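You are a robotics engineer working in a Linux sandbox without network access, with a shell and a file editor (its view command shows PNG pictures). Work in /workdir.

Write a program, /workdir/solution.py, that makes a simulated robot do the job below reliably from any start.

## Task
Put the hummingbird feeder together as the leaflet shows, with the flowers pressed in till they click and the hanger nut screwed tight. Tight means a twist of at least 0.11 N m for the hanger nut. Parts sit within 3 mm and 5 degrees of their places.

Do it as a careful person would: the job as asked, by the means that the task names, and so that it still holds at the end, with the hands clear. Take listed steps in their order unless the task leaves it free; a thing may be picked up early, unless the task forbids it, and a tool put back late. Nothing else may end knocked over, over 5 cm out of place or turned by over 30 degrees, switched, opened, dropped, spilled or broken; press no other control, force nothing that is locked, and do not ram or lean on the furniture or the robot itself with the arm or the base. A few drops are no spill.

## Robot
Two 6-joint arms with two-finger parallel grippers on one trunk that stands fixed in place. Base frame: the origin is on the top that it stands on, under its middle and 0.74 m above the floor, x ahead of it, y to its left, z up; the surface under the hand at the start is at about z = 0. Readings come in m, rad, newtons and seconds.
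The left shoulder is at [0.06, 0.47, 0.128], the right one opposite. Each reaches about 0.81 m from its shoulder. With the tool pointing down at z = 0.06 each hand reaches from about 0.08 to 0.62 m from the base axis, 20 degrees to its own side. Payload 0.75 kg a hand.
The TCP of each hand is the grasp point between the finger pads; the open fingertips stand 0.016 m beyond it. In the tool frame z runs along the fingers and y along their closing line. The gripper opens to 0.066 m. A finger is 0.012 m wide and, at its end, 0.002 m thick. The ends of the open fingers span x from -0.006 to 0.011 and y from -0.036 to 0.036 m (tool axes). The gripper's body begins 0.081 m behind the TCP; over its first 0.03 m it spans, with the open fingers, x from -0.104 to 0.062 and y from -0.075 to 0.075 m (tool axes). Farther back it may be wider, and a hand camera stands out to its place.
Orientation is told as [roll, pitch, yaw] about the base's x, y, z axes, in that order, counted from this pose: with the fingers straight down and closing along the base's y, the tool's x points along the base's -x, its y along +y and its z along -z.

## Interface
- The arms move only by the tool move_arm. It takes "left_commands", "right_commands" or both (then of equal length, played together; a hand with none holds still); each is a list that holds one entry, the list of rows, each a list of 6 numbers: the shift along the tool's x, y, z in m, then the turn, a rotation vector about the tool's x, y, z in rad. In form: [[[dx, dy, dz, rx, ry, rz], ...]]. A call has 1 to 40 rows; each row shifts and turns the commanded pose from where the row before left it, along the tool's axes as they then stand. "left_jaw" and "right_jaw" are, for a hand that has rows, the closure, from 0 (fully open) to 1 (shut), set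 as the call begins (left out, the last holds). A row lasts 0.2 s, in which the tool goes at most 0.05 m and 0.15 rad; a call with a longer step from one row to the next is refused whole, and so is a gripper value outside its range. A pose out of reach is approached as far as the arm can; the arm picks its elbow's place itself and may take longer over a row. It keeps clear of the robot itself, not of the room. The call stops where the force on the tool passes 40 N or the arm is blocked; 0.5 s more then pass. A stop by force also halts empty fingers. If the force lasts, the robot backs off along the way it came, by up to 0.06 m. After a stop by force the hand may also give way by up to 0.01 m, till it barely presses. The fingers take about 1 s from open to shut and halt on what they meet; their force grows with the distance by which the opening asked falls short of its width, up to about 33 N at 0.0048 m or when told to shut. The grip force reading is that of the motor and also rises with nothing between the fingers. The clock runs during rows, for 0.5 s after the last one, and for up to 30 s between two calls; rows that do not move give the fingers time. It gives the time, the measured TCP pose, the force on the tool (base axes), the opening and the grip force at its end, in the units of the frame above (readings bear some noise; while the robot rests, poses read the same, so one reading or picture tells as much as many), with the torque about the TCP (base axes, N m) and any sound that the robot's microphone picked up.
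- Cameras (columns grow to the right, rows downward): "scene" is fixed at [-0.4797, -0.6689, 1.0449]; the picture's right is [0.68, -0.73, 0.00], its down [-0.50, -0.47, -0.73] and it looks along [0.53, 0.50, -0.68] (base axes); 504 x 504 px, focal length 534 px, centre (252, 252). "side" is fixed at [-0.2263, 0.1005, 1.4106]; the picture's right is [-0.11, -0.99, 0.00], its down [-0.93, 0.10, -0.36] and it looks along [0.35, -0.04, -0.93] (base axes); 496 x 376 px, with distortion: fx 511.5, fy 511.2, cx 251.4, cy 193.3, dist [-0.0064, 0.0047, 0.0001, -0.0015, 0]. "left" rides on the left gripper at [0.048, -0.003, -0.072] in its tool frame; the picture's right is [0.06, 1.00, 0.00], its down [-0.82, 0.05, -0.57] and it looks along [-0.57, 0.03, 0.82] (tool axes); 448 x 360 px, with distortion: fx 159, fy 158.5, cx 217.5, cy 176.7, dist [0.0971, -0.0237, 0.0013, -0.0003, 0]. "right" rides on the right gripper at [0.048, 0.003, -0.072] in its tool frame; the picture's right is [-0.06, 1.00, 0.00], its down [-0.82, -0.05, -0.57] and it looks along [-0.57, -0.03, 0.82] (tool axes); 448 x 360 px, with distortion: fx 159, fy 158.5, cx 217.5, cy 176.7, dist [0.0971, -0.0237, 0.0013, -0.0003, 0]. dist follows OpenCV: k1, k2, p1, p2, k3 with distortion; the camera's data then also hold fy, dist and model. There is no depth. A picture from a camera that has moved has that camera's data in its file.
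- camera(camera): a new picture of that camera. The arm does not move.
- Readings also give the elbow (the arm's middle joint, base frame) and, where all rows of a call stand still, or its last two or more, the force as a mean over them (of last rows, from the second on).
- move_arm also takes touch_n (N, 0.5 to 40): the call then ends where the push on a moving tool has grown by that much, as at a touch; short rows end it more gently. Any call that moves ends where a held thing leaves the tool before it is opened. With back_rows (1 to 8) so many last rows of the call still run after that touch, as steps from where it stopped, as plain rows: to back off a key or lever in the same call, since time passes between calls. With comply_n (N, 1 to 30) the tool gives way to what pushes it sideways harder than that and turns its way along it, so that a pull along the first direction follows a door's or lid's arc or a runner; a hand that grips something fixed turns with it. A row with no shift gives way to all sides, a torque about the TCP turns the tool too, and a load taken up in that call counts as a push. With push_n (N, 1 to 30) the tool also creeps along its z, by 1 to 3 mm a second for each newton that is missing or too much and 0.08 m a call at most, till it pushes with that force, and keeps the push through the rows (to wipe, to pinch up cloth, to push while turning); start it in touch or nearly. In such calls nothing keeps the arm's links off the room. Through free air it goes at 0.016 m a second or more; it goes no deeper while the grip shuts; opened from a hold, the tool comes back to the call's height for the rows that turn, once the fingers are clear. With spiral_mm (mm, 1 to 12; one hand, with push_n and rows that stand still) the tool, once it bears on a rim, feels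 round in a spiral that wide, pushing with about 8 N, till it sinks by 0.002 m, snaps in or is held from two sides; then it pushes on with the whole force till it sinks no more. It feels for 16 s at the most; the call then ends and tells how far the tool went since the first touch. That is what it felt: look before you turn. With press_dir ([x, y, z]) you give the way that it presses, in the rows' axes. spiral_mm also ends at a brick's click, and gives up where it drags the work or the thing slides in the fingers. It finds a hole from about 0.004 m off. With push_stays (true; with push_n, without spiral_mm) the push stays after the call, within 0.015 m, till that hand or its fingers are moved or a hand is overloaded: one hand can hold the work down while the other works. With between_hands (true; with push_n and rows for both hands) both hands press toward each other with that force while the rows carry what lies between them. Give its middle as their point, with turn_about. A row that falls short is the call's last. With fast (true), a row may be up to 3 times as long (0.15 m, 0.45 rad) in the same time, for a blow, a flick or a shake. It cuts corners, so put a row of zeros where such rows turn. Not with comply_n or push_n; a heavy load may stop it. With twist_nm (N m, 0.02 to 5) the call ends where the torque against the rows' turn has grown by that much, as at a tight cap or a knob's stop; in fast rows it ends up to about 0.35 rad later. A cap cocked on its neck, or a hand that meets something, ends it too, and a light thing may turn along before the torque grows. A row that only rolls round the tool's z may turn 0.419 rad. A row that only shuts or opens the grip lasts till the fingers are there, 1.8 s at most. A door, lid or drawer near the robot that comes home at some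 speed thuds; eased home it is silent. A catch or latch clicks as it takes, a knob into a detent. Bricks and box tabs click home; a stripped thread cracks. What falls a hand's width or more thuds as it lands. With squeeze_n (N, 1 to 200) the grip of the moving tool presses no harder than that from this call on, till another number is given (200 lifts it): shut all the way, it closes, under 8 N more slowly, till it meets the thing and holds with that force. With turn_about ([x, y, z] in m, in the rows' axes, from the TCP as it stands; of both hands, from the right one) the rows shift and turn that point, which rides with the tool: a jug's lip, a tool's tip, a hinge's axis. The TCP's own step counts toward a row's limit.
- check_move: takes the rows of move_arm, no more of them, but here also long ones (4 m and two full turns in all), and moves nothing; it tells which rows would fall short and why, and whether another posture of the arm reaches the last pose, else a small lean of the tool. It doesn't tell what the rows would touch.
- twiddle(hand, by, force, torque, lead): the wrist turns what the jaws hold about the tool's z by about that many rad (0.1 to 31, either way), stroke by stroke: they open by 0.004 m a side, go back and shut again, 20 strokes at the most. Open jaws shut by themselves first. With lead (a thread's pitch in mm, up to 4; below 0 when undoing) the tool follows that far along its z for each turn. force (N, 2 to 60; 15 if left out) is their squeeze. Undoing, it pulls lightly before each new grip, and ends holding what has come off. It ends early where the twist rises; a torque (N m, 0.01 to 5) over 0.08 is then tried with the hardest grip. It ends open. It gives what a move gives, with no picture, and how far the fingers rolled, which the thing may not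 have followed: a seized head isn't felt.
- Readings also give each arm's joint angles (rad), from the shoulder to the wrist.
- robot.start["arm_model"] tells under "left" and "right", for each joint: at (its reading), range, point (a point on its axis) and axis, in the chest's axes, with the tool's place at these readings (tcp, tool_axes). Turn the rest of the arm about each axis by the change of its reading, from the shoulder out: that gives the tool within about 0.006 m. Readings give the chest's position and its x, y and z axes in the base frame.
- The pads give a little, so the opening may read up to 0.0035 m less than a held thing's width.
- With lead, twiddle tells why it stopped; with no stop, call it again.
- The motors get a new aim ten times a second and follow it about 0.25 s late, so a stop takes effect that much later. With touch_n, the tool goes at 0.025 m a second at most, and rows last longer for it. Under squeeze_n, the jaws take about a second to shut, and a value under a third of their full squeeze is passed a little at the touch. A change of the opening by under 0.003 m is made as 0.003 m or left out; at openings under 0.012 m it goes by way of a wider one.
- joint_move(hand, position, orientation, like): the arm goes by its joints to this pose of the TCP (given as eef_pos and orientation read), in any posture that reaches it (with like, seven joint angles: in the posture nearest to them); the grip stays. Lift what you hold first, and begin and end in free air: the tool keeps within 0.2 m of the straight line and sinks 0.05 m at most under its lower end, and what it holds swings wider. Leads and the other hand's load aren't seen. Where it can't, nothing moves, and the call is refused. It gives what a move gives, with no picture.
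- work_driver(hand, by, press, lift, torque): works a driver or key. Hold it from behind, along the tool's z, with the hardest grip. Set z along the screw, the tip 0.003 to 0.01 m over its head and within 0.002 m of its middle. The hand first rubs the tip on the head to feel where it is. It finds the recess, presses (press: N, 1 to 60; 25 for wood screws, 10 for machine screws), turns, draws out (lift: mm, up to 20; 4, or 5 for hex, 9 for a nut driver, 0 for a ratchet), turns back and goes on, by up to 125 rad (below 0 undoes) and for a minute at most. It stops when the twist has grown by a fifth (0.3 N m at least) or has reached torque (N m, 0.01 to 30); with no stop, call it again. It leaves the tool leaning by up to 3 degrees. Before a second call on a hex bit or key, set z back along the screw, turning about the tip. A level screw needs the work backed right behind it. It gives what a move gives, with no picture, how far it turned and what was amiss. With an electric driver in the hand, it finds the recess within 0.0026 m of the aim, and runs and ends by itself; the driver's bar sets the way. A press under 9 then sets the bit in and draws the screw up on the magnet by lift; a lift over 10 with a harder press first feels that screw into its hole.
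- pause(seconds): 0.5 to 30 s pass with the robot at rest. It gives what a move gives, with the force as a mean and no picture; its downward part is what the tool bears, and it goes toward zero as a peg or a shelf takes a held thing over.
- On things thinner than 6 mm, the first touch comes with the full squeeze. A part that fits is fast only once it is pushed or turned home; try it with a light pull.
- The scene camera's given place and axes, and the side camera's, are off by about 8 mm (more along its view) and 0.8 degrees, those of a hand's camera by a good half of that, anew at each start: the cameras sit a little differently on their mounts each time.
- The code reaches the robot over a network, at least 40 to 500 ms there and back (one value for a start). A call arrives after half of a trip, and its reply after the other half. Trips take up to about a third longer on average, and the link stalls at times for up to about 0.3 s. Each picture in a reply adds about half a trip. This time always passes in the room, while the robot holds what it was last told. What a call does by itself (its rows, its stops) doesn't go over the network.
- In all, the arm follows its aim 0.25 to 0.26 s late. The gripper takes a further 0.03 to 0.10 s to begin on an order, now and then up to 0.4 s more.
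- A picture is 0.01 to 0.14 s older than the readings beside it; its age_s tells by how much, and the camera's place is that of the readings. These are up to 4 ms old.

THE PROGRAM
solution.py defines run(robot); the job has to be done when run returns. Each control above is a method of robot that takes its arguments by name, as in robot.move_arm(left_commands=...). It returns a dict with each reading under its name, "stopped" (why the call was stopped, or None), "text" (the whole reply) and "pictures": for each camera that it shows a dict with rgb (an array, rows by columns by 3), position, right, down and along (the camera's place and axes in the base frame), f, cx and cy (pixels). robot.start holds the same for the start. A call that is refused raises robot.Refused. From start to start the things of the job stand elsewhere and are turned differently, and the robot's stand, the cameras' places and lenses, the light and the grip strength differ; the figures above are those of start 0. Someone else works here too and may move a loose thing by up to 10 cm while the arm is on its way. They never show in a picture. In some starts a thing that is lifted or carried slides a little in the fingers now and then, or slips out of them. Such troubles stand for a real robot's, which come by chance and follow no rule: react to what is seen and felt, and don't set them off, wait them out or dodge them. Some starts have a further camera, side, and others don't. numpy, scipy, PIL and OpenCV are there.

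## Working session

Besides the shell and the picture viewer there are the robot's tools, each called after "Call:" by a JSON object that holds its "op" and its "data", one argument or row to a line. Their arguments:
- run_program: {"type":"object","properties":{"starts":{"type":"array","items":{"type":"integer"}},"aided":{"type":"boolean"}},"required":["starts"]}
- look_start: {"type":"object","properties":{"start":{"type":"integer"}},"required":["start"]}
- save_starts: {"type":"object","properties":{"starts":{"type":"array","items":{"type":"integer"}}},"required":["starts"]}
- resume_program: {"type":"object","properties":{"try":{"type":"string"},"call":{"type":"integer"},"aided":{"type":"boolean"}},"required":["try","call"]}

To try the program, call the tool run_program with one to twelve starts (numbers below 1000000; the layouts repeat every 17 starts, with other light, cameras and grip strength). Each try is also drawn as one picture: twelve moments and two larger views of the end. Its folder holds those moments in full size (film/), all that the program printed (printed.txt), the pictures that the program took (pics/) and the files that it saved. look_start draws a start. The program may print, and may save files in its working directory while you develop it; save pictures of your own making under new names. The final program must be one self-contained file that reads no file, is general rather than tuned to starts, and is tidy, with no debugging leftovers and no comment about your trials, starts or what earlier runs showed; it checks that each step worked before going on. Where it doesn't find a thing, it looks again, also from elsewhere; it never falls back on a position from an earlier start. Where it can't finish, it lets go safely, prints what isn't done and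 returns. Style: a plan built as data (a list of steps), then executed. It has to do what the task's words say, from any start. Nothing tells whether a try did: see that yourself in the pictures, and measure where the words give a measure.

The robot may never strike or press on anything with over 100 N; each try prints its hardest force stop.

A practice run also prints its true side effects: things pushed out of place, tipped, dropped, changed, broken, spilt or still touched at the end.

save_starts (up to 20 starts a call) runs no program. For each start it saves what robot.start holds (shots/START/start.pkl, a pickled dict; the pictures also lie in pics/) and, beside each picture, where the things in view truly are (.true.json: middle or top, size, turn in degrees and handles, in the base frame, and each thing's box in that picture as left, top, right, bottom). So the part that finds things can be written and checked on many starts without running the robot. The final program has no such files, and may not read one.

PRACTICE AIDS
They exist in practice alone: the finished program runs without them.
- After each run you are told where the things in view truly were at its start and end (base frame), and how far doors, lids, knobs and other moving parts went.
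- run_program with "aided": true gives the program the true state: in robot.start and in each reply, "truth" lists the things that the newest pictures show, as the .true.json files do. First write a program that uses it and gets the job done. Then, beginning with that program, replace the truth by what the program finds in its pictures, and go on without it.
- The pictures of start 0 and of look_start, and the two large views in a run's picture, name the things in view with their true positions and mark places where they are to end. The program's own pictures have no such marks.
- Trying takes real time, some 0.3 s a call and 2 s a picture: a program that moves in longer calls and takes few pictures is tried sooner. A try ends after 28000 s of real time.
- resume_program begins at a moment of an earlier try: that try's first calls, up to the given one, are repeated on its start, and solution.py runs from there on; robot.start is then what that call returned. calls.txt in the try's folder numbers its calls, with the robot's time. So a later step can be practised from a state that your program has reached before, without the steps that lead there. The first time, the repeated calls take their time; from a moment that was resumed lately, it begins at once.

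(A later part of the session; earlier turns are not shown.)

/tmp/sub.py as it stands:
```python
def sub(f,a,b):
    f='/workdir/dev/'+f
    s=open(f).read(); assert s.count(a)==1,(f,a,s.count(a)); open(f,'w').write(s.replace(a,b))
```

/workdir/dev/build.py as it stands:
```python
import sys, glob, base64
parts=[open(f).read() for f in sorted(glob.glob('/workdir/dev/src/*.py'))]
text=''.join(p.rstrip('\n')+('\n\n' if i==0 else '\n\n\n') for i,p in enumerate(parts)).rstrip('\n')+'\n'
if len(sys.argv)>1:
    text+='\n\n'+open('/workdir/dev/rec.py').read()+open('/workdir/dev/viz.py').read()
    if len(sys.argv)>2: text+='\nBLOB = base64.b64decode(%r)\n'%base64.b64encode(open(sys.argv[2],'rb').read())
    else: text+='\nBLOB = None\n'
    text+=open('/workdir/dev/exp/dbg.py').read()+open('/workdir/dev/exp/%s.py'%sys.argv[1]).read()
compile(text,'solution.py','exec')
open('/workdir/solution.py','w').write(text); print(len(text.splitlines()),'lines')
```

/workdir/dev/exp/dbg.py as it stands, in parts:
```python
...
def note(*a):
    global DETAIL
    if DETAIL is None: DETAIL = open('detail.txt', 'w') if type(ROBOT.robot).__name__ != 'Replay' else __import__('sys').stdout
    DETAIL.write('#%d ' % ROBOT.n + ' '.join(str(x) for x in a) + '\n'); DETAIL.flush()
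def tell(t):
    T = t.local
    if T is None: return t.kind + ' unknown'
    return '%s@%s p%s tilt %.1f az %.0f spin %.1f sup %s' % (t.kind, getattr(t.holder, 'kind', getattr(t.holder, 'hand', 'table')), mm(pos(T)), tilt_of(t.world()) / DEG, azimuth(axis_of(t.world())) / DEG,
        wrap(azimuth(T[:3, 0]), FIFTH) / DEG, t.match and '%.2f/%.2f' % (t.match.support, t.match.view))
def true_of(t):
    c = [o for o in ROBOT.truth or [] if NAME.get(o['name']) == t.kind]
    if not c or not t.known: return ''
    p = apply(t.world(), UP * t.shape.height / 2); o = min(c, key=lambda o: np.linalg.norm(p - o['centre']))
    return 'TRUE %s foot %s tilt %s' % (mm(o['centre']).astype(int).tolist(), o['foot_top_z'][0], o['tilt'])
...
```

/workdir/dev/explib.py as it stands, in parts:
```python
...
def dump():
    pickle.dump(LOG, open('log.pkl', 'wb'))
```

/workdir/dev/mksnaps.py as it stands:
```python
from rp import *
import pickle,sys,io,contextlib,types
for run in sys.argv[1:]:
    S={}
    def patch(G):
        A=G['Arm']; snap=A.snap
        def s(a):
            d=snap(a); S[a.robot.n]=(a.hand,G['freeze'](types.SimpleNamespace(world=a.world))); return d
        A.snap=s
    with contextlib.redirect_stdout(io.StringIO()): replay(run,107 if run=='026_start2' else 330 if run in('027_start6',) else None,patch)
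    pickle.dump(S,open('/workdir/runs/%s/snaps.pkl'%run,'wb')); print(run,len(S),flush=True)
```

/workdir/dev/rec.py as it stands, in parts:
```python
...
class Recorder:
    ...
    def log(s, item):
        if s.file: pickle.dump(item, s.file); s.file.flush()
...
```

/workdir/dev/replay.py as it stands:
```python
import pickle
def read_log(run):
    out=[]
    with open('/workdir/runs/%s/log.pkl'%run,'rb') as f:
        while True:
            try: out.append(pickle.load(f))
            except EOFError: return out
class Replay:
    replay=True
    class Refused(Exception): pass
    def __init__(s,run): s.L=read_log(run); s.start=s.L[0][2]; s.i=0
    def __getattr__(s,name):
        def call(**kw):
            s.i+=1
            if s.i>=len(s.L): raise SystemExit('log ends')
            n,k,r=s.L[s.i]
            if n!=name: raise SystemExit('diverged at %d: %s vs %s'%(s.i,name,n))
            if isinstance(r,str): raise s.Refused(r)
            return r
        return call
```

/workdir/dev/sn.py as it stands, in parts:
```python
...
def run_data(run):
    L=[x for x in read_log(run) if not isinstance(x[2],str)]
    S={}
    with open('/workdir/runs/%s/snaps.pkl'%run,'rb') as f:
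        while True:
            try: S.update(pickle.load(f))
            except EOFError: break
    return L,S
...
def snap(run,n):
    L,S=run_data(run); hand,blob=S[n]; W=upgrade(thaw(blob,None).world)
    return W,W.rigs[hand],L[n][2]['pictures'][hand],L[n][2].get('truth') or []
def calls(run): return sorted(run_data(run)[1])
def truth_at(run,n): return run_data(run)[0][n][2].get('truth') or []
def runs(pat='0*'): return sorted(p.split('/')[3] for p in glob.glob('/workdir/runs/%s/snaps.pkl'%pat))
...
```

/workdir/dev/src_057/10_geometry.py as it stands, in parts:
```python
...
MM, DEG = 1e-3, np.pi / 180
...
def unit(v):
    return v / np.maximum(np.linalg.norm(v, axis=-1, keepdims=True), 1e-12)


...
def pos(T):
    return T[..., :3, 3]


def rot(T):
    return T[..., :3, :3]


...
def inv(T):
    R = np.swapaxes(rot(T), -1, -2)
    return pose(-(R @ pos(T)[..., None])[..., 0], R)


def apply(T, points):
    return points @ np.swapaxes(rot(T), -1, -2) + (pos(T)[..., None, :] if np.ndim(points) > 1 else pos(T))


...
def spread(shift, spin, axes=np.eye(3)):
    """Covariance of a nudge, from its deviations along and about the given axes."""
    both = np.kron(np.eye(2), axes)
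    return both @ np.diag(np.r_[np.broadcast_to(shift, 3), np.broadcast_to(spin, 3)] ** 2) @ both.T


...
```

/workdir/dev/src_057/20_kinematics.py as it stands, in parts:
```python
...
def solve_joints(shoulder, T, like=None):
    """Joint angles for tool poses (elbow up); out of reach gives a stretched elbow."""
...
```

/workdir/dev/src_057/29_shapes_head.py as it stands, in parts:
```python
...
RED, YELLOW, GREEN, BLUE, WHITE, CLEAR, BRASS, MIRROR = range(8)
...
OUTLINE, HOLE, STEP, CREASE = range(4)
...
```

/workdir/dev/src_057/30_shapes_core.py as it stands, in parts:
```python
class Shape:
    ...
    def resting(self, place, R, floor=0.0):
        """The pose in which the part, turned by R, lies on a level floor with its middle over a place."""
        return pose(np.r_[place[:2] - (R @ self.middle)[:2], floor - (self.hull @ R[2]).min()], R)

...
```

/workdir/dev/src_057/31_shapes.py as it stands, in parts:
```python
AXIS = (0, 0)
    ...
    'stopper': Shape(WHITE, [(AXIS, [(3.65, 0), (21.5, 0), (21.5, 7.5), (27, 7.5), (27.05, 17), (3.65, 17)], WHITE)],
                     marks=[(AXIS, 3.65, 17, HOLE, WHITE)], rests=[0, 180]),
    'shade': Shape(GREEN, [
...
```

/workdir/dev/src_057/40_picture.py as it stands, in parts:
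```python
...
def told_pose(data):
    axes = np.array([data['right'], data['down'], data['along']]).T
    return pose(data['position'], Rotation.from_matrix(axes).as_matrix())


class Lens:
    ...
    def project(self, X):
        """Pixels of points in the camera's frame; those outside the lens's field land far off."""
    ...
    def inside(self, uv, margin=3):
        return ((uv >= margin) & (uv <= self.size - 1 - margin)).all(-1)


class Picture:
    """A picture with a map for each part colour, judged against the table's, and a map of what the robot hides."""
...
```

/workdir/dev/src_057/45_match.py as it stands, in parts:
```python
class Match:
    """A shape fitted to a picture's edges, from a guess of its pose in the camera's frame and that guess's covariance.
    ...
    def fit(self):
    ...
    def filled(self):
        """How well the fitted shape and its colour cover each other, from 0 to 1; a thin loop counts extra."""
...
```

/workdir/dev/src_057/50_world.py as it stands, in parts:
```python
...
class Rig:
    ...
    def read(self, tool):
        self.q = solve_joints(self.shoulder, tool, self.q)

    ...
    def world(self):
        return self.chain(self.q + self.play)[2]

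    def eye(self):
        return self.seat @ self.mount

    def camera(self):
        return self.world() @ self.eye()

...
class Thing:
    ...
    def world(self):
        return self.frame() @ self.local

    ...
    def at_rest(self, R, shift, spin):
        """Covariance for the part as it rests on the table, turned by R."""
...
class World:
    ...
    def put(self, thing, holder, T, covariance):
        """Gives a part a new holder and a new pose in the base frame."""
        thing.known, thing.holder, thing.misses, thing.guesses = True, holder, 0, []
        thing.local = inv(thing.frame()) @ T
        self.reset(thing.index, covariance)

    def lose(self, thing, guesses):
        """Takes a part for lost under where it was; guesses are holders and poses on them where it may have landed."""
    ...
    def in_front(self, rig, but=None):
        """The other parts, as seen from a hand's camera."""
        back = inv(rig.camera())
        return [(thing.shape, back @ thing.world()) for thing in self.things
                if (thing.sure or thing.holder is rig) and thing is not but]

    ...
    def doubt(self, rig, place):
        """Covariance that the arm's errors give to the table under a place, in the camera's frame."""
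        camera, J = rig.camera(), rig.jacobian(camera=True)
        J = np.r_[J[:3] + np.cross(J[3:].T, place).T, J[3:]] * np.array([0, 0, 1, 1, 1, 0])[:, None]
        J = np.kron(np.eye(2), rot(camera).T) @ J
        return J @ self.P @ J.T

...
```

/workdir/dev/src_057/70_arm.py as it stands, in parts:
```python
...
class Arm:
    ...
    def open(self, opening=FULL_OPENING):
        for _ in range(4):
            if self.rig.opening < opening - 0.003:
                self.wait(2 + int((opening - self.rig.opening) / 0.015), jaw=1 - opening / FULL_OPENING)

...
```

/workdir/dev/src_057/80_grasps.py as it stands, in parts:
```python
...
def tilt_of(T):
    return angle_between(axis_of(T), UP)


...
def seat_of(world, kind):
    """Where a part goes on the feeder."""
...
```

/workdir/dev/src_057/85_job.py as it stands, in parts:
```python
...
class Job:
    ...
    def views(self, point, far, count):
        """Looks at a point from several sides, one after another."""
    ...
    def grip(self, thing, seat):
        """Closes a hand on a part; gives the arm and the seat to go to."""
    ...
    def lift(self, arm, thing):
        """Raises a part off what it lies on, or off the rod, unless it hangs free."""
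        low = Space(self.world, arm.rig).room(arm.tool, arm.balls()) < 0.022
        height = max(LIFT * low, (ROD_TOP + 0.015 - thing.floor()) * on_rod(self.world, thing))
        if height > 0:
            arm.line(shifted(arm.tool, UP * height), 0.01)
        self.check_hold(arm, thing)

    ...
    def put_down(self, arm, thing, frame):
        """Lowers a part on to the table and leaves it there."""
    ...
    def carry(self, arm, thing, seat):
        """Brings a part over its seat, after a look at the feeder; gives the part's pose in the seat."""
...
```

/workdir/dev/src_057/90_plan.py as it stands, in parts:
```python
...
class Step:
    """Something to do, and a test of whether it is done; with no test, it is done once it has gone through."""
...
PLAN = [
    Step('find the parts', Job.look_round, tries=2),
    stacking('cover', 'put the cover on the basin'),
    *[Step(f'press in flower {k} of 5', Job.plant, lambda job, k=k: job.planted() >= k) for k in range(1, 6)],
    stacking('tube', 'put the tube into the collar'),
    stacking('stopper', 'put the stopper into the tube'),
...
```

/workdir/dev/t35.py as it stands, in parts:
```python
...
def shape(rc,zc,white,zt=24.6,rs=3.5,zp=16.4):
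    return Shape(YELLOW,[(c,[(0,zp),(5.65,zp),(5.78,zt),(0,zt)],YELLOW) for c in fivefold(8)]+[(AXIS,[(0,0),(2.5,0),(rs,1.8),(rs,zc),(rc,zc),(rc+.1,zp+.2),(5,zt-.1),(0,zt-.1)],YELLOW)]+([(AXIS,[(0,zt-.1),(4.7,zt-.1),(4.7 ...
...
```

View /tmp/a.png

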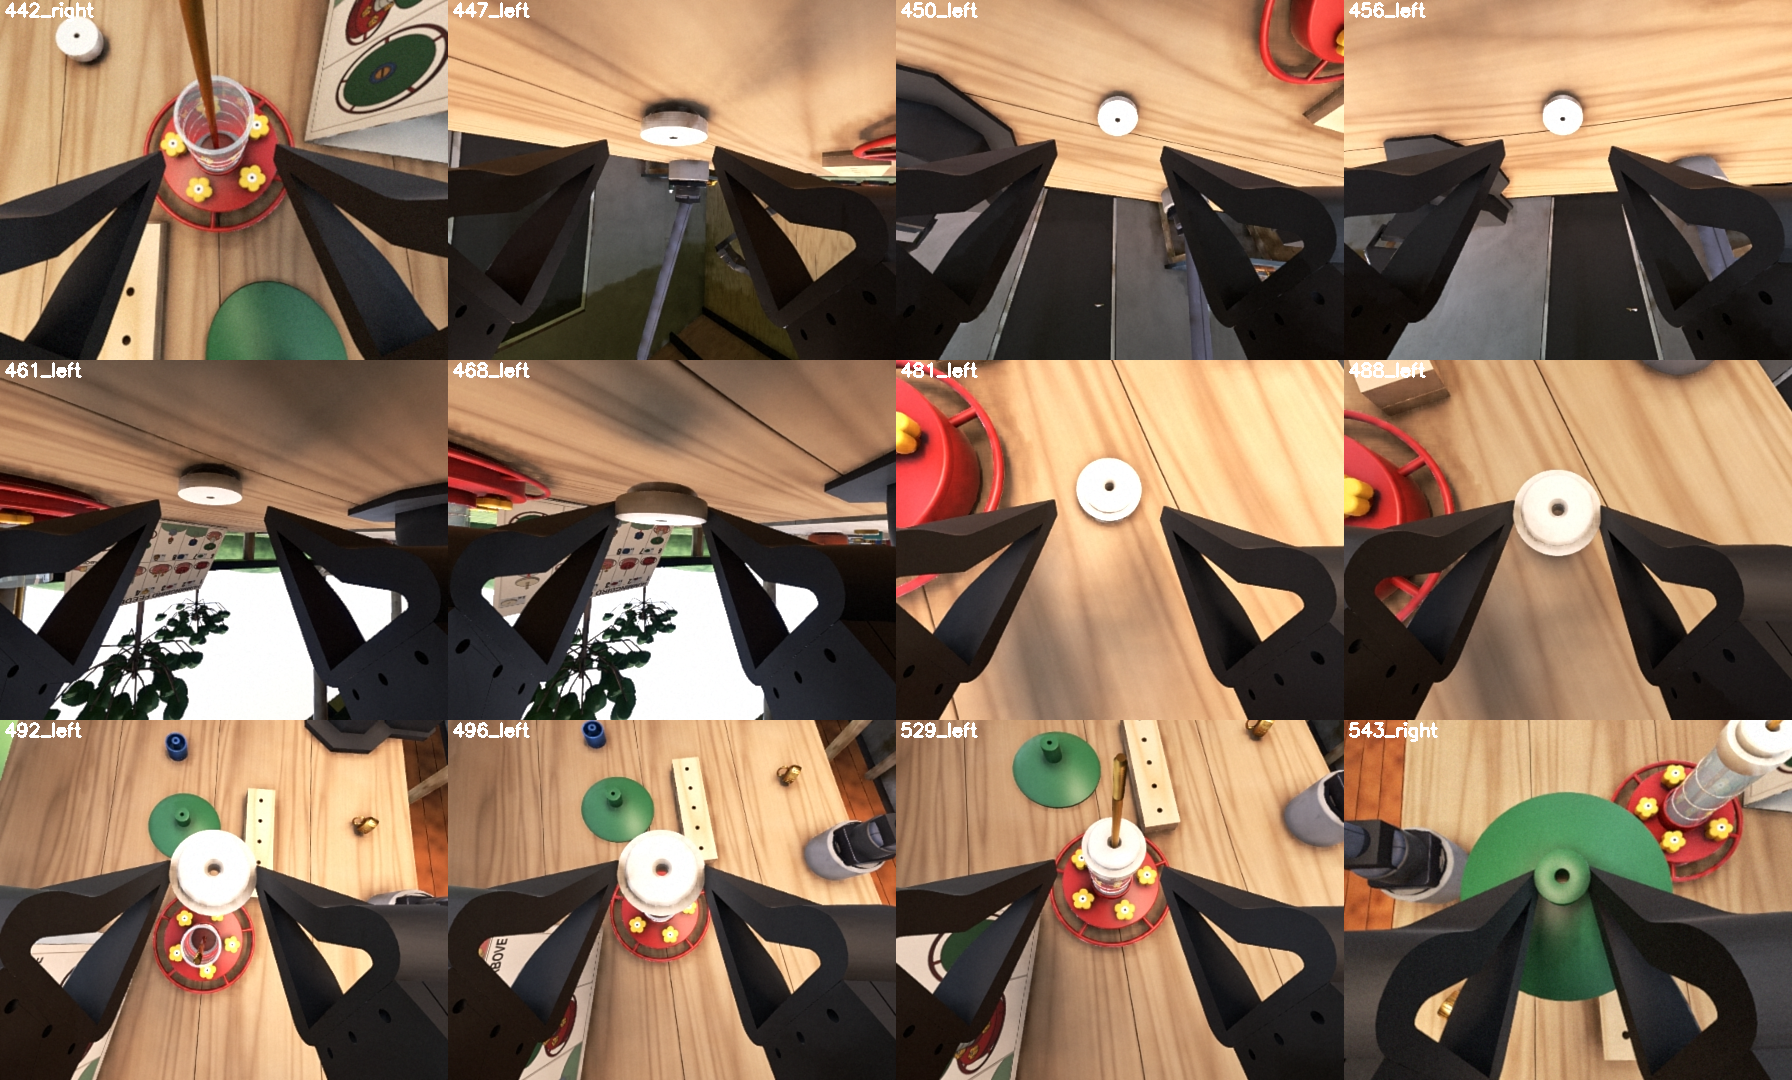

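```bash
cd /workdir/dev; python3 build.py full; cat src/30_shapes_core.py src/29_shapes_head.py src/40_picture.py
```

```text
2721 lines
class Shape:
    """A part as a union of solids of revolution about its z, with round marks and straight bars; sizes are in mm."""

    def __init__(self, colour, solids, marks=(), bars=(), loose=(), rests=(), five=False):
        self.colour, self.five = colour, five
        faces, corners = [], []
        for centre, profile, hue in solids:
            profile = np.array(profile, float) * MM
            first = len(faces)
            for k, a in enumerate(profile):
                faces.append((*np.multiply(centre, MM), *a, *profile[(k + 1) % len(profile)], hue))
                corners.append((first + (k - 1) % len(profile), first + k))
        faces, self.corners = np.array(faces), np.array(corners)
        self.centre, self.a, self.b, self.hue = faces[:, :2], faces[:, 2:4], faces[:, 4:6], faces[:, 6].astype(int)
        self.length = np.linalg.norm(self.b - self.a, axis=1)
        self.run = unit(self.b - self.a)
        self.normal = self.run[:, ::-1] * [1, -1]
        self.marks, self.bars = marks, np.array(bars, float).reshape(-1, 7) * MM
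        self.loose = np.array(loose, float).reshape(-1, 2) * MM
        self.rests = [turn(1, tilt * DEG) @ turn(2, FIFTH / 2 * (tilt > 0)) for tilt in rests]
        swept = [np.array(profile, float) * MM + np.outer([r > 0 for r, _ in profile], [np.linalg.norm(centre) * MM, 0])
                 for centre, profile, _ in solids] + [self.loose] * (len(loose) > 0)
        self.radius, self.height = np.concatenate(swept).max(0)
        self.middle = UP * min(self.height / 2, 0.045)
        around = heading(np.arange(20) * np.pi / 10)
        rims = [np.r_[c, z] + r * around for c, (r, z) in zip(self.centre, self.a)]
        self.hull = np.concatenate(rims + [UP * z + r * around for r, z in self.loose])
        self.size = np.linalg.norm(self.hull - self.middle, axis=1).max()
        cells = int((self.height + 2 * GRID_REACH) / GRID), int((self.radius + GRID_REACH) / GRID)
        inside = np.zeros(cells, np.uint8)
        for profile in swept:
            cv2.fillPoly(inside, [np.int32(np.round((profile + [0, GRID_REACH]) / GRID))], 1)
        self.field = GRID * np.subtract(*(cv2.distanceTransform(m, cv2.DIST_L2, 0) for m in (1 - inside, inside)))

    def distance(self, X):
        """Signed distance of points from the part, as if it were spun about its axis."""
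        row = np.clip((X[..., 2] + GRID_REACH) / GRID + 0.5, 0, len(self.field) - 1).astype(int)
        column = np.minimum(np.hypot(X[..., 0], X[..., 1]) / GRID + 0.5, self.field.shape[1] - 1).astype(int)
        return self.field[row, column]

    def resting(self, place, R, floor=0.0):
        """The pose in which the part, turned by R, lies on a level floor with its middle over a place."""
        return pose(np.r_[place[:2] - (R @ self.middle)[:2], floor - (self.hull @ R[2]).min()], R)

    def settled(self, R):
        """How the part comes to rest when it is let go on a floor turned by R."""
        rest = min(self.rests[:3], key=lambda rest: abs(np.arccos(rest[2, 2]) - angle_between(R[:, 2], UP)))
        return swing(R[:, 2], turn(2, azimuth(R[:, 2])) @ rest[:, 2]) @ R

    def cast(self, eye, rays):
        """Distance along each unit ray from the eye to the surface (inf for a miss)."""
        o = eye[:2] - self.centre
        nr, nz = self.normal.T
        h, dz = (self.normal * self.a).sum(1) - nz * eye[2], rays[:, 2:]
        A = nr ** 2 * (1 - dz ** 2) - (nz * dz) ** 2
        B = nr ** 2 * (rays[:, :2] @ o.T) + h * nz * dz
        D = B * B - A * (nr ** 2 * (o ** 2).sum(1) - h * h)
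        root = np.sqrt(np.maximum(D, 0))
        A = np.where(np.abs(A) < 1e-12, 1e-12, A)
        best = np.full(len(rays), np.inf)
        for t in ((-B - root) / A, (-B + root) / A):
            r = np.hypot(o[:, 0] + t * rays[:, :1], o[:, 1] + t * rays[:, 1:2]) - self.a[:, 0]
            z = eye[2] + t * dz - self.a[:, 1]
            along = r * self.run[:, 0] + z * self.run[:, 1]
            hit = (t > 0) & (along >= 0) & (along <= self.length) & (np.abs(r * nr + z * nz) < 2e-5)
            best = np.minimum(best, np.where(hit, t, np.inf).min(1))
        return best

    def edges(self, eye, focal):
        """Edge points in view from the eye: place, outward direction, kind, hue and whether they show the spin."""
        pixel = np.linalg.norm(eye - self.middle) / focal
        spacing = max(2 * pixel, self.radius / 22)
        found = []

        def circle(centre, r, z):
            count = int(np.clip(2 * np.pi * r / spacing, 12, 140))
            out = heading(np.arange(count) * 2 * np.pi / count)
            return np.r_[centre, z] + out * r, out

        def add(P, tangent, hint, kind, hue, centre):
            rows = np.empty((len(P), 12))
            rows[:, :3], rows[:, 3:6], rows[:, 6:9] = P, tangent, hint
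            rows[:, 9], rows[:, 10:] = kind, (hue, np.any(centre))
            found.append(rows)

        for i, j in self.corners:
            (r, z), n, m = self.a[j], self.normal[i], self.normal[j]
            if r == 0 or n[0] * m[1] - n[1] * m[0] <= 0:
                continue
            P, out = circle(self.centre[j], r, z)
            back = unit(eye - P)
            front = [(out * back).sum(1) * v[0] + back[:, 2] * v[1] for v in (n, m)]
            contour = (front[0] > 0) != (front[1] > 0)
            keep = contour | ((np.minimum(*front) > 0.25) & (n @ m < 0.3))
            add(P[keep], out[keep][:, [1, 0, 2]] * [-1, 1, 0], out[keep] * (n + m)[0] + UP * (n + m)[1],
                np.where(contour, STEP, CREASE)[keep], self.hue[j], self.centre[j])
        for j in np.nonzero((self.normal[:, 0] > 0.05) & (self.length > 2 * pixel))[0]:
            o, (nr, nz) = eye[:2] - self.centre[j], self.normal[j]
            cosine = (nr * self.a[j, 0] - nz * (eye[2] - self.a[j, 1])) / (nr * np.linalg.norm(o) + 1e-9)
            count = int(self.length[j] / spacing) + 1
            rz = self.a[j] + np.outer((np.arange(count) + 0.5) / count, self.b[j] - self.a[j])
            for sign in (-1, 1) if abs(cosine) < 1 else ():
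                out = heading(azimuth(o) + sign * np.arccos(cosine))
                add(np.r_[self.centre[j], 0] + rz[:, :1] * out + rz[:, 1:] * UP,
                    self.run[j, 0] * out + self.run[j, 1] * UP, nr * out + nz * UP, STEP, self.hue[j], self.centre[j])
        for centre, r, z, kind, hue in self.marks:
            P, out = circle(np.multiply(centre, MM), r * MM, z * MM)
            if unit(eye - P.mean(0))[2] > 0.3 and r * MM > 1.2 * pixel:
                add(P, out[:, [1, 0, 2]] * [-1, 1, 0], out, kind, hue, centre)
        for bar in self.bars:
            P = np.linspace(bar[:3], bar[3:6], 4)
            side = unit(np.cross(bar[3:6] - bar[:3], P - eye))
            for sign in (-1, 1):
                add(P + sign * side * bar[6], bar[3:6] - bar[:3], sign * side, STEP, self.colour, True)
        found = np.concatenate(found)
        P, (kind, hue, spun) = found[:, :3], found[:, 9:].T.astype(int)
        side = unit(np.cross(found[:, 3:6], P - eye))
        side *= np.where((side * found[:, 6:9]).sum(1) < 0, -1, 1)[:, None]
        depth = np.linalg.norm(P - eye, axis=1)
        near, far = (self.cast(eye, unit(P + side * (depth * px / focal)[:, None] - eye)) for px in (0.3, 2.0))
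        seen = (near > depth - 1.5 * MM) & (far > depth - 3 * MM - 3 * pixel)
        if len(self.loose):
            to_loop = UP * self.loose[:, 1].mean() - eye
            seen &= np.linalg.norm(np.cross(unit(P - eye), to_loop), axis=1) > self.loose[:, 0].max()
        kind = np.where((kind == STEP) & np.isinf(far), OUTLINE, kind)
        return P[seen], side[seen], kind[seen], hue[seen], spun[seen] > 0


def hoop(radius, z, thickness):
    """Profile of a round wire bent to a ring."""
    steps = (np.arange(12) + 0.5) * np.pi / 6
    return np.c_[radius + 1.02 * thickness * np.cos(steps), z + 1.02 * thickness * np.sin(steps)]


def fivefold(radius):
    return [radius * heading(k * FIFTH)[:2] for k in range(5)]


# ---------------------------------------------------------------- the parts

FIFTH = 2 * np.pi / 5
RED, YELLOW, GREEN, BLUE, WHITE, CLEAR, BRASS, MIRROR = range(8)
PALE, GOLDEN = {BLUE, WHITE, CLEAR}, {YELLOW, BRASS}
OUTLINE, HOLE, STEP, CREASE = range(4)
GRID, GRID_REACH = 0.5 * MM, 0.08


# ---------------------------------------------------------------- pictures

TABLE_LOW, TABLE_HIGH = np.array([-0.08, -0.62]), np.array([0.7, 0.62])


def ramp(x, low, high):
    return np.clip((x - low) / np.subtract(high, low, dtype=np.float32), 0, 1)


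def sample(image, uv):
    flat = np.ascontiguousarray(uv, np.float32).reshape(-1, uv.shape[-2], 2)
    out = cv2.remap(image, flat, None, cv2.INTER_LINEAR, borderMode=cv2.BORDER_REPLICATE)
    return out.reshape(uv.shape[:-1] + image.shape[2:])


def disc(size):
    return cv2.getStructuringElement(cv2.MORPH_ELLIPSE, (size, size))


def on_table(P):
    return ((P[..., :2] > TABLE_LOW) & (P[..., :2] < TABLE_HIGH)).all(-1)


def at_height(camera, rays, z):
    """Where rays in the camera's frame meet a level plane; those that miss it land far off."""
    rays = rays @ rot(camera).T
    return pos(camera) + rays * ((z - pos(camera)[2]) / np.minimum(rays[..., 2:], -1e-3))


def hues(rgb, wood):
    """How much redder than green, and greener than blue, each pixel is than the wood."""
    r, g, b = np.moveaxis(np.log(rgb / wood + 0.07), -1, 0).astype(np.float32)
    return r - g, g - b


def uncut(rgb, wood, usual_blue):
    """Gives back the green and red that a camera has cut off from bright wood, as the next channel suggests them."""
    rgb, woody = rgb.copy(), 1 - ramp(rgb[..., 2], min(1.25 * usual_blue, 236), min(1.5 * usual_blue, 250))
    for k in (1, 0):
        cut_off = np.maximum(rgb[..., k + 1] * wood[k] / wood[k + 1] - rgb[..., k], 0)
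        rgb[..., k] += woody * ramp(rgb[..., k], 244, 252) * cut_off
    return rgb


def told_pose(data):
    axes = np.array([data['right'], data['down'], data['along']]).T
    return pose(data['position'], Rotation.from_matrix(axes).as_matrix())


class Lens:
    """A camera's optics, and the table's tint as that camera renders it."""

    def __init__(self, data):
        self.size = np.array(data['rgb'].shape[1::-1])
        self.focal = np.array([data['f'], data.get('fy', data['f'])], float)
        self.centre = np.array([data['cx'], data['cy']], float)
        self.dist = np.array(data.get('dist', np.zeros(5)), float)
        self.grid = self.rays(np.dstack(np.meshgrid(*(np.arange(0, n, 4) for n in self.size))))
        self.tints = []

    def project(self, X):
        """Pixels of points in the camera's frame; those outside the lens's field land far off."""
        x, y = (np.clip(X[..., k] / np.maximum(X[..., 2], 1e-6), -9, 9) for k in (0, 1))
        r2 = np.minimum(x * x + y * y, 3.6)
        k1, k2, p1, p2, k3 = self.dist
        gain = 1 + r2 * (k1 + r2 * (k2 + r2 * k3))
        bent = np.stack([x * gain + 2 * p1 * x * y + p2 * (r2 + 2 * x * x),
                         y * gain + p1 * (r2 + 2 * y * y) + 2 * p2 * x * y], -1)
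        return bent * self.focal + self.centre

    def slopes(self, X):
        """How the pixels move with the points."""
        return np.stack([self.project(X + step) - self.project(X - step) for step in np.eye(3) * 1e-5], -1) / 2e-5

    def rays(self, uv):
        uv = np.asarray(uv, float)
        flat = np.concatenate([(uv - self.centre) / self.focal, np.ones(uv.shape[:-1] + (1,))], -1)
        for _ in range(10):
            flat[..., :2] += 0.85 * (uv - self.project(flat)) / self.focal
        return unit(flat)

    def inside(self, uv, margin=3):
        return ((uv >= margin) & (uv <= self.size - 1 - margin)).all(-1)


class Picture:
    """A picture with a map for each part colour, judged against the table's, and a map of what the robot hides."""

    def __init__(self, rgb, lens, camera):
        self.rgb, self.lens = rgb.astype(np.float32), lens
        soft = cv2.GaussianBlur(self.rgb, (0, 0), 0.6)
        table = soft[::4, ::4][on_table(at_height(camera, lens.grid, 0.0))]
        table = table[table.max(1) > 70]
        wood = self.wood(table[table.max(1) < 250])
        warm, gold = hues(soft, wood)
        self.light = np.log(soft.mean(-1) / min(np.mean(wood), 175) + 0.02).astype(np.float32)
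        self.pale = -sum(hues(uncut(soft, wood, np.median(table[:, 2]) if len(table) else wood[2]), wood))
        self.rust = warm - 0.25 * self.light
        lit = ramp(self.light, -2.2, -1.5)
        self.maps = {
            RED: ramp(warm, 0.12, 0.5) * ramp(warm - gold, 0.1, 0.5) * lit,
            YELLOW: ramp(gold, 0.12, 0.5) * ramp(gold - warm, 0.05, 0.4) * lit,
            BRASS: (ramp(gold, 0.08, 0.38) * ramp(gold + 0.5 * warm, 0.05, 0.3)
                    * ramp(gold - 0.3 * warm, 0.0, 0.15) * lit),
            GREEN: ramp(-warm, 0.2, 0.45) * ramp(gold - 0.6 * warm, -0.02, 0.18) * lit,
            BLUE: ramp(self.pale, 0.25, 0.95) * ramp(-gold, 0.15, 0.35),
            WHITE: ramp(self.pale, 0.15, 0.4) * ramp(self.light, -0.35, 0.1) * ramp(warm, -0.6, -0.45),
            CLEAR: ramp(self.pale, 0.05, 0.35) * ramp(self.light, -0.45, -0.05) * ramp(warm, -0.6, -0.45),
            MIRROR: np.ones_like(warm),
        }
        self.blocked = self.robot_mask()

    def wood(self, pixels):
        tint = -np.diff(np.log(pixels + 1), axis=1)
        usual = np.median(self.lens.tints, 0) if self.lens.tints else np.array([0.22, 0.33])
        for window in (0.12, 0.08) if self.lens.tints else (0.3, 0.15, 0.08):
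            alike = (np.abs(tint - usual) < window).all(1)
            if alike.sum() < 300:
                return 130 * np.exp([usual[0], 0, -usual[1]])
            usual = np.median(tint[alike], 0)
        self.lens.tints.append(usual)
        return np.median(pixels[alike, 1]) * np.exp([usual[0], 0, -usual[1]])

    def robot_mask(self):
        """The robot is what is dark, without colour and reaches in from the picture's border."""
        r, g, b = np.moveaxis(cv2.GaussianBlur(self.rgb, (0, 0), 1.0), -1, 0)
        grey = (b < 1.6 * r + 7) & (g < 1.35 * r + 7) & (r < 1.6 * g + 7) & (g < 2 * b + 7)
        dark = (np.maximum.reduce([r, g, b]) < 64) & grey
        labels = cv2.connectedComponents(cv2.morphologyEx(dark.astype(np.uint8), cv2.MORPH_OPEN, disc(5)))[1]
        rim = np.r_[labels[0], labels[-1], labels[:, 0], labels[:, -1]]
        return cv2.dilate(np.isin(labels, rim[rim > 0]).astype(np.uint8), disc(7)).astype(np.float32)

    def toned(self, colour, where):
        """Whether a whole patch has the colour's tone: yellow or brass, blue or grey, clear plastic or pale wood."""
        rust, pale, light = (np.median(values[where]) for values in (self.rust, self.pale, self.light))
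        return {YELLOW: rust < 0.1, BRASS: rust > 0.07, BLUE: np.quantile(self.pale[where], 0.9) > 0.75,
                CLEAR: pale > 0.25, WHITE: pale > 0.27 and light > 0.25}.get(colour, True)

    def free(self, uv):
        return self.lens.inside(uv) & (sample(self.blocked, uv) < 0.3)

    def find_edges(self, uv, normal, kind, hue, reach):
        """How far along each normal the picture's edge lies, and how clear it is (0 where none is found)."""
        steps = np.arange(-2 * reach - 6, 2 * reach + 6.5) / 2
        line = uv[:, None] + normal[:, None] * steps[:, None]
        side = normal[:, None, ::-1] * [0.8, -0.8]
        colour = (sample(self.rgb, line) + sample(self.rgb, line + side) + sample(self.rgb, line - side)) / 3
        slope = colour[:, 2:] - colour[:, :-2]
        strength = np.linalg.norm(slope, axis=-1)[:, 3:-3]
        contrast = strength / (np.minimum(np.linalg.norm(colour[:, 4:-4], axis=-1), 230) + 40)
        inner, outer = np.zeros((2,) + strength.shape)
        for h in np.unique(hue):
            score = sample(self.maps[h], line[hue == h])
            inner[hue == h] = np.maximum.reduce([score[:, :-8], score[:, 1:-7], score[:, 2:-6]])
            outer[hue == h] = np.minimum(score[:, 7:-1], score[:, 8:])
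        gate = np.select([((kind == OUTLINE) & (hue != MIRROR))[:, None], kind[:, None] == HOLE],
                         [ramp(inner - outer, 0.1, 0.6), (slope.sum(-1)[:, 3:-3] > 0) * ramp(outer, 0.05, 0.4)],
                         ramp(inner, 0.15, 0.5))
        steps = steps[5:-5]
        peak = (strength[:, 1:-1] >= strength[:, :-2]) & (strength[:, 1:-1] > strength[:, 2:])
        merit = (gate * ramp(contrast, 0.015, 0.14) * (1 + contrast))[:, 1:-1] * peak
        best = np.argmax(merit * np.exp(-0.5 * (steps / (0.6 * reach + 0.5)) ** 2), 1)
        rows = np.arange(len(uv))
        before, at, after = (strength[rows, best + k] for k in range(3))
        bend = np.minimum(before - 2 * at + after, -1e-6)
        offset = steps[best] + np.clip(0.25 * (before - after) / bend, -0.25, 0.25)
        return offset, np.minimum(merit[rows, best], 1) * self.free(uv + normal * offset[:, None])
```

Call:
{"op": "run_program", "data": {
  "starts": [218,225],
  "aided": true
}}

```text
start 218: the program ran to its end; ended at 1472 s after 914 calls; force stops 0; side effects: none; picture: runs/059_start218/film.png
truly, at the start (base frame, m): feeder basin middle [0.355, 0.059, 0.097], turned -90.0 degrees; feeder cover middle [0.249, 0.387, 0.014], turned -109.0 degrees; nectar tube middle [0.174, 0.105, 0.043], turned -93.0 degrees; tube stopper middle [0.175, 0.219, 0.009], turned -107.0 degrees; rain shade middle [0.414, -0.165, 0.021], turned -85.0 degrees; ant moat middle [0.443, -0.336, 0.011], turned 32.0 degrees; feeding flower middle [0.164, 0.038, 0.013], turned -19.0 degrees; feeding flower middle [0.483, -0.017, 0.013], turned -157.0 degrees; feeding flower middle [0.27, -0.357, 0.013], turned -131.0 degrees; feeding flower middle [0.367, -0.279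, 0.013], turned 13.0 degrees; feeding flower middle [0.181, -0.026, 0.013], turned -131.0 degrees; hanger nut middle [0.049, -0.192, 0.014], turned -43.0 degrees; flower rack middle [0.26, -0.135, 0.011], turned -90.0 degrees; leaflet middle [0.601, 0.264, 0.133], turned -102.0 degrees
truly, at the end (base frame, m): feeder basin middle [0.35, 0.082, 0.097], turned 75.0 degrees; feeder cover middle [0.351, 0.081, 0.032], turned 74.0 degrees; nectar tube middle [0.35, 0.081, 0.073], turned -152.0 degrees; tube stopper middle [0.349, 0.081, 0.117], turned -100.0 degrees; rain shade middle [0.349, 0.081, 0.139], turned -103.0 degrees; ant moat middle [0.349, 0.081, 0.171], turned 153.0 degrees; feeding flower middle [0.396, 0.097, 0.033], turned 31.0 degrees; feeding flower middle [0.349, 0.129, 0.033], turned 69.0 degrees; feeding flower middle [0.305, 0.094, 0.033], turned 92.0 degrees; feeding flower middle [0.38, 0.043, 0.033], turned 55.0 degrees; feeding flower middle [0.324, 0.041, 0.033], turned 44.0 degrees; hanger nut middle [0.349, 0.081, 0.2], turned -70.0 degrees
The feeder is put together.

start 225: the program ran to its end; ended at 1233 s after 860 calls; force stops 0; side effects: none; picture: runs/059_start225/film.png
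truly, at the start (base frame, m): feeder basin middle [0.267, 0.026, 0.097], turned -89.0 degrees; feeder cover middle [0.205, 0.286, 0.014], turned 9.0 degrees; nectar tube middle [0.226, 0.453, 0.043], turned 165.0 degrees; tube stopper middle [0.344, 0.294, 0.009], turned -90.0 degrees; rain shade middle [0.558, -0.24, 0.021], turned -175.0 degrees; ant moat middle [0.435, -0.453, 0.011], turned 94.0 degrees; feeding flower middle [0.111, -0.286, 0.013], turned -57.0 degrees; feeding flower middle [0.136, -0.054, 0.013], turned 146.0 degrees; feeding flower middle [0.257, -0.14, 0.013], turned 54.0 degrees; feeding flower middle [0.196, -0.452, 0.013], turned -114.0 degrees; feeding flower middle [0.397, -0.14, 0.013], turned -94.0 degrees; hanger nut middle [0.303, -0.381, 0.014], turned -46.0 degrees; flower rack middle [0.287, -0.223, 0.011], turned -99.0 degrees; leaflet middle [0.539, 0.147, 0.133], turned -88.0 degrees
truly, at the end (base frame, m): feeder basin middle [0.26, 0.025, 0.097], turned -166.0 degrees; feeder cover middle [0.26, 0.024, 0.032], turned -22.0 degrees; nectar tube middle [0.26, 0.025, 0.073], turned 171.0 degrees; tube stopper middle [0.26, 0.025, 0.117], turned -98.0 degrees; rain shade middle [0.26, 0.025, 0.139], turned -158.0 degrees; ant moat middle [0.26, 0.025, 0.171], turned -158.0 degrees; feeding flower middle [0.279, 0.069, 0.033], turned 19.0 degrees; feeding flower middle [0.308, 0.021, 0.033], turned 79.0 degrees; feeding flower middle [0.224, 0.055, 0.033], turned 19.0 degrees; feeding flower middle [0.272, -0.022, 0.033], turned 165.0 degrees; feeding flower middle [0.22, -0.001, 0.033], turned -40.0 degrees; hanger nut middle [0.26, 0.026, 0.2], turned 96.0 degrees; flower rack middle [0.287, -0.223, 0.011], turned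 -99.0 degrees
The feeder is put together.
```

```bash
cd /workdir/dev; python3 build.py; cmp ../solution.py final_057.py && echo clean; timeout 500 python3 mksnaps.py 059_start218; cat ../runs/058_start218/pics/447_left.json; grep -n -E "APPROACH stopper|STUDY stopper" ../runs/059_start218/detail.txt | cut -c1-200; ls ../runs/*/snaps.pkl | wc -l; ls ../runs/*/log.pkl | wc -l; df -h /workdir | tail -1
```

```text
2576 lines
clean
059_start218 101
{"position": [0.2664, 0.3072, 0.0505], "right": [0.6813, -0.7307, -0.0428], "down": [0.0077, -0.0514, 0.9987], "along": [-0.7319, -0.6808, -0.0293], "f": 159.0, "cx": 217.5, "cy": 176.7, "fy": 158.5, "dist": [0.0971, -0.0237, 0.0013, -0.0003, 0], "model": "radial", "age_s": 0.086}97:#397 APPROACH stopper@table p[169.5 219.9   1.1] tilt 0.0 az 140 spin 25.4 sup 0.96/1.00 TRUE [175, 219, 9] foot 0.0 tilt 0 left pitch 36 final True q [-0.59  0.01  2.31 -0.68  1.11 -0.87]
110
192
/dev/vda        252G   22G   60G  27% /
```

```bash
cd /workdir/dev; cat > t106.py <<'EOF'
from sn import *
import json,sys
run='059_start218'
ns=calls(run)
W,_,_,_=snap(run,[n for n in ns if n<397][-1])
L,S=run_data(run)
def load(f):
    d=json.load(open(f[:-3]+'json')); d['rgb']=cv2.imread(f)[...,::-1].copy(); return d
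# the failed try from its beginning: survey only
start=pickle.load(open('/workdir/runs/%s/log.pkl'%run,'rb')) if 0 else None
st=W['stopper']; print(tell(st))
place=st.place()
for f in sorted(glob.glob('/workdir/runs/058_start218/pics/*t.png')):
    name=f.split('/')[-1][:-4]; n=int(name[:3]); hand=name[4:]
    if n>461: break
    d=load(f); rig=W.rigs[hand]
    try:
        tool=told_pose(d)@inv(rig.mount); rig.q=solve_joints(rig.shoulder,tool)
    except Exception as e: print(name,e); continue
    rig.play=np.zeros(6)
    c=apply(inv(rig.camera()),place); uv=rig.lens.project(c)
    if c[2]<0.05 or not rig.lens.inside(uv,10) or np.linalg.norm(c)>0.55: continue
    pic=Picture(d['rgb'],rig.lens,rig.camera()); cam=rig.camera(); axes=np.kron(np.eye(2),rot(cam).T); out=[]
    for R in st.shape.rests:
        prior=axes@st.at_rest(R,0.3*st.shape.radius,0.05)@axes.T+spread(1.5*MM,0.015)
        m=Match(pic,st.shape,inv(cam)@st.shape.resting(place,R,0),prior+W.doubt(rig,place),[]).fit()
        out.append('sup %.2f fill %.2f view %.2f z %.1f'%(m.support,m.filled(),m.view,1e3*apply(cam@m.pose,st.shape.middle)[2]))
    print(name,'%.2f'%np.linalg.norm(c),'elev %.0f'%(np.arcsin(unit(pos(cam)-place)[2])/DEG),' | '.join(out))
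EOF
python3 t106.py
```

```text
stopper@table p[169.2 220.2   1.1] tilt 0.0 az 138 spin 24.8 sup None
017_left 0.36 elev 66 sup 0.96 fill 1.00 view 1.00 z 8.9 | sup 0.89 fill 1.00 view 1.00 z 9.5
021_left 0.32 elev 77 sup 0.98 fill 1.00 view 1.00 z 8.7 | sup 0.77 fill 1.00 view 1.00 z 9.7
025_left 0.41 elev 50 sup 0.92 fill 1.00 view 1.00 z 8.9 | sup 0.84 fill 1.00 view 1.00 z 9.4
033_left 0.41 elev 57 sup 1.00 fill 1.00 view 1.00 z 9.0 | sup 0.82 fill 1.00 view 1.00 z 10.5
037_left 0.35 elev 69 sup 0.00 fill 0.81 view 0.12 z 8.5 | sup 0.00 fill 0.83 view 0.12 z 8.5
047_right 0.48 elev 43 sup 0.59 fill 0.84 view 1.00 z 8.7 | sup 0.47 fill 0.90 view 1.00 z 9.6
051_right 0.48 elev 41 sup 0.73 fill 0.92 view 0.28 z 8.6 | sup 0.78 fill 0.98 view 0.23 z 8.9
091_left 0.25 elev 67 sup 0.00 fill 0.00 view 0.63 z 8.5 | sup 0.00 fill 0.00 view 0.71 z 8.5
095_left 0.39 elev 53 sup 0.86 fill 1.00 view 0.42 z 8.8 | sup 0.81 fill 1.00 view 0.60 z 9.0
223_left 0.29 elev 31 sup 0.61 fill 0.66 view 0.43 z 10.2 | sup 0.77 fill 0.80 view 0.46 z 9.5
230_left 0.30 elev 29 sup 0.00 fill 0.00 view 0.00 z 8.5 | sup 0.00 fill 0.00 view 0.00 z 8.5
234_left 0.30 elev 45 sup 0.64 fill 1.00 view 0.35 z 8.4 | sup 0.58 fill 1.00 view 0.43 z 7.7
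238_left 0.28 elev 34 sup 0.32 fill 1.00 view 0.32 z 7.7 | sup 0.32 fill 0.97 view 0.37 z 8.5
255_left 0.29 elev 35 sup 0.47 fill 1.00 view 0.45 z 9.4 | sup 0.92 fill 0.97 view 0.23 z 8.9
375_right 0.31 elev 40 sup 0.00 fill 0.00 view 0.08 z 8.5 | sup 0.00 fill 0.00 view 0.07 z 8.5
378_right 0.26 elev 34 sup 0.00 fill 0.00 view 0.34 z 8.5 | sup 0.00 fill 0.00 view 0.42 z 8.5
394_right 0.25 elev 37 sup 1.00 fill 1.00 view 0.16 z 8.6 | sup 0.72 fill 0.85 view 0.28 z 8.9
398_right 0.23 elev 49 sup 0.67 fill 1.00 view 1.00 z 8.8 | sup 0.85 fill 1.00 view 1.00 z 11.3
407_right 0.22 elev 54 sup 0.78 fill 1.00 view 1.00 z 9.3 | sup 0.85 fill 1.00 view 1.00 z 11.6
411_right 0.37 elev 54 sup 0.85 fill 1.00 view 1.00 z 8.8 | sup 0.76 fill 1.00 view 1.00 z 9.5
415_right 0.43 elev 53 sup 0.86 fill 1.00 view 1.00 z 8.7 | sup 0.73 fill 1.00 view 1.00 z 9.4
442_right 0.35 elev 36 sup 0.67 fill 1.00 view 1.00 z 9.0 | sup 0.54 fill 1.00 view 1.00 z 10.2
447_left 0.14 elev 19 sup 0.53 fill 0.72 view 1.00 z 8.6 | sup 0.40 fill 0.73 view 1.00 z 10.9
450_left 0.24 elev 56 sup 1.00 fill 1.00 view 1.00 z 8.9 | sup 0.90 fill 1.00 view 1.00 z 11.0
453_left 0.14 elev 19 sup 0.51 fill 0.68 view 1.00 z 8.4 | sup 0.38 fill 0.39 view 1.00 z 15.9
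456_left 0.24 elev 56 sup 0.95 fill 1.00 view 1.00 z 9.2 | sup 0.87 fill 1.00 view 1.00 z 11.4
461_left 0.14 elev 18 sup 0.45 fill 0.59 view 1.00 z 8.2 | sup 0.34 fill 0.43 view 1.00 z 13.2
```

```bash
cd /workdir/dev; grep -l -E "stopper.*tilt 1[5-8][0-9]" ../runs/*/detail.txt; grep -h -E "APPROACH (stopper|moat|cover)@table.* tilt 1[5-8][0-9]\.[0-9] az" ../runs/*/detail.txt | cut -c1-150 | head -20; echo; grep -l -E "APPROACH (stopper|moat|cover)@table.* tilt 1[5-8][0-9]\.[0-9] az" ../runs/*/detail.txt; ls exp; ls ../runs/*/snaps.pkl | cut -d/ -f3 | cut -c1-3 | uniq -c
```

```text
../runs/027_start1/detail.txt
../runs/027_start15/detail.txt
../runs/027_start5/detail.txt
../runs/027_start7/detail.txt
../runs/027_start8/detail.txt
../runs/030_start1/detail.txt
../runs/030_start16/detail.txt
../runs/030_start20/detail.txt
../runs/030_start32/detail.txt
../runs/031_start41/detail.txt
../runs/032_start49/detail.txt
../runs/032_start52/detail.txt
../runs/032_start54/detail.txt
../runs/036_start66/detail.txt
../runs/036_start69/detail.txt
../runs/039_start66/detail.txt
../runs/039_start69/detail.txt
../runs/039_start75/detail.txt
../runs/042_start100/detail.txt
../runs/042_start92/detail.txt
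../runs/045_start103/detail.txt
../runs/045_start109/detail.txt
../runs/047_start117/detail.txt
../runs/047_start120/detail.txt
../runs/048_start117/detail.txt
../runs/048_start126/detail.txt
../runs/049_start134/detail.txt
../runs/049_start137/detail.txt
../runs/049_start143/detail.txt
../runs/050_start151/detail.txt
../runs/050_start154/detail.txt
../runs/053_start177/detail.txt
../runs/053_start182/detail.txt
../runs/053_start185/detail.txt
../runs/053_start188/detail.txt
../runs/053_start194/detail.txt
../runs/054_start202/detail.txt
../runs/054_start205/detail.txt
../runs/055_start202/detail.txt
../runs/056_start202/detail.txt
#428 APPROACH stopper@table p[446.9 464.4  18.9] tilt 169.1 az -83 spin -14.6 sup None TRUE [442, 459, 9] foot 0.0 tilt 0 left pitch -54 final False q

../runs/030_start16/detail.txt
creep.py
dbg.py
e1.py
e2.py
e3.py
e4.py
e5.py
e6.py
e7.py
e8.py
e9.py
eye.py
full.py
rack.py
rest.py
seat.py
seat1.txt
seat2.txt
seat3.txt
seat_blobs.txt
seat_body.txt
selfmap.py
selfmap2.py
strip.py
twist.py
      4 026
     12 027
     12 030
     12 031
     12 032
      6 036
     12 039
     12 042
     12 045
      3 047
      2 049
      3 053
      5 054
      2 055
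      1 059
```

```bash
cd /workdir/dev; cat > /tmp/ed.py <<'EOF'
import sys; sys.path.insert(0,'/workdir/dev')
from sub import sub
sub('src/30_shapes_core.py','''            if unit(eye - P.mean(0))[2] > 0.3 and r * MM > 1.2 * pixel:''','''            if unit(eye - P.mean(0))[2] * (1 if z else -1) > 0.3 and r * MM > 1.2 * pixel:''')
sub('src/31_shapes.py','''marks=[(AXIS, 3.65, 17, HOLE, WHITE)], rests=[0, 180]),''','''marks=[(AXIS, 3.65, z, HOLE, WHITE) for z in (0, 17)], rests=[0, 180]),''')
EOF
python3 /tmp/ed.py
cat > exp/flip.py <<'EOF'

def flip(job):
    W = job.world; st = W['stopper']; recheck = W.recheck
    W.recheck = lambda *a: None
    W.put(st, None, st.shape.resting(st.place(), st.shape.rests[1]), st.at_rest(st.shape.rests[1], 0.002, 0.1)); st.judged_from = 0.05
    follow = W.follow
    W.follow = lambda rig, pic, t: follow(rig, pic, t) if t is not st else setattr(t, 'match', Match(pic, t.shape, inv(rig.camera()) @ t.world(), spread(MM, 0.01)).fit())
    try:
        for _ in range(3):
            arm, seat = job.grip(st, seat_of(W, 'stopper')); job.lift(arm, st)
            job.put_down(arm, st, job.carry(arm, st, seat))
            if tilt_of(st.world()) < 0.5: break
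    finally:
        del W.recheck, W.follow
    note('FLIPPED', tell(st), true_of(st)); print('flipped', true_of(st))
    W.lose(st, [])
    for far in (0.17, 0.24, 0.32):
        for arm in job.views(st.place(), far, 4): note('VIEW', far, tell(st), true_of(st))
PLAN[:] = [PLAN[0], PLAN[1], PLAN[7], Step('flip', flip, tries=2, needed=False), PLAN[8], PLAN[9]]
EOF
cat > t107.py <<'EOF'
"""Stopper: how well do the two rests tell apart? usage: t107.py PATTERN..."""
from sn import *
import sys
rows=[]
for run in [r for p in sys.argv[1:] for r in runs(p)]:
    for n in calls(run):
        tr=[o for o in truth_at(run,n) if 'stopper' in o['name']]
        if not tr or tr[0]['centre'][2]>0.011 or 10<tr[0]['tilt']<170: continue
        W,rig,d,_=snap(run,n); st=W['stopper']
        if not st.known or st.holder is not None: continue
        place=st.place()
        if np.linalg.norm(place-tr[0]['centre'])>0.025: continue
        rig.read(told_pose(d)@inv(rig.mount)); cam=rig.camera(); c=apply(inv(cam),place)
        if c[2]<0.05 or not rig.lens.inside(rig.lens.project(c),5) or np.linalg.norm(c)>0.45: continue
        pic=Picture(d['rgb'],rig.lens,cam); axes=np.kron(np.eye(2),rot(cam).T); out=[]
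        for R in st.shape.rests:
            prior=axes@st.at_rest(R,0.3*st.shape.radius,0.05)@axes.T+spread(1.5*MM,0.015)
            m=Match(pic,st.shape,inv(cam)@st.shape.resting(place,R,0),prior+W.doubt(rig,place),W.in_front(rig,st)).fit()
            ring=np.nan
            if m.support:
                f=(m.clear>0.25)&(np.abs(m.offset)<1.2); k=m.kind==STEP
                ring=f[k].mean() if k.sum()>4 else np.nan
            out+=[m.support,m.filled(),m.view,ring]
        rows.append((run,n,tr[0]['tilt'],np.linalg.norm(c),np.arcsin(unit(pos(cam)-place)[2])/DEG,*out))
pickle.dump(rows,open('/tmp/st_%s.pkl'%os.environ.get('TAG','x'),'wb')); print(len(rows))
EOF
(SRC=src_057 TAG=old python3 t107.py '04*' '05*' &  TAG=new python3 t107.py '04*' '05*'; wait)
```

```text
709
709
```

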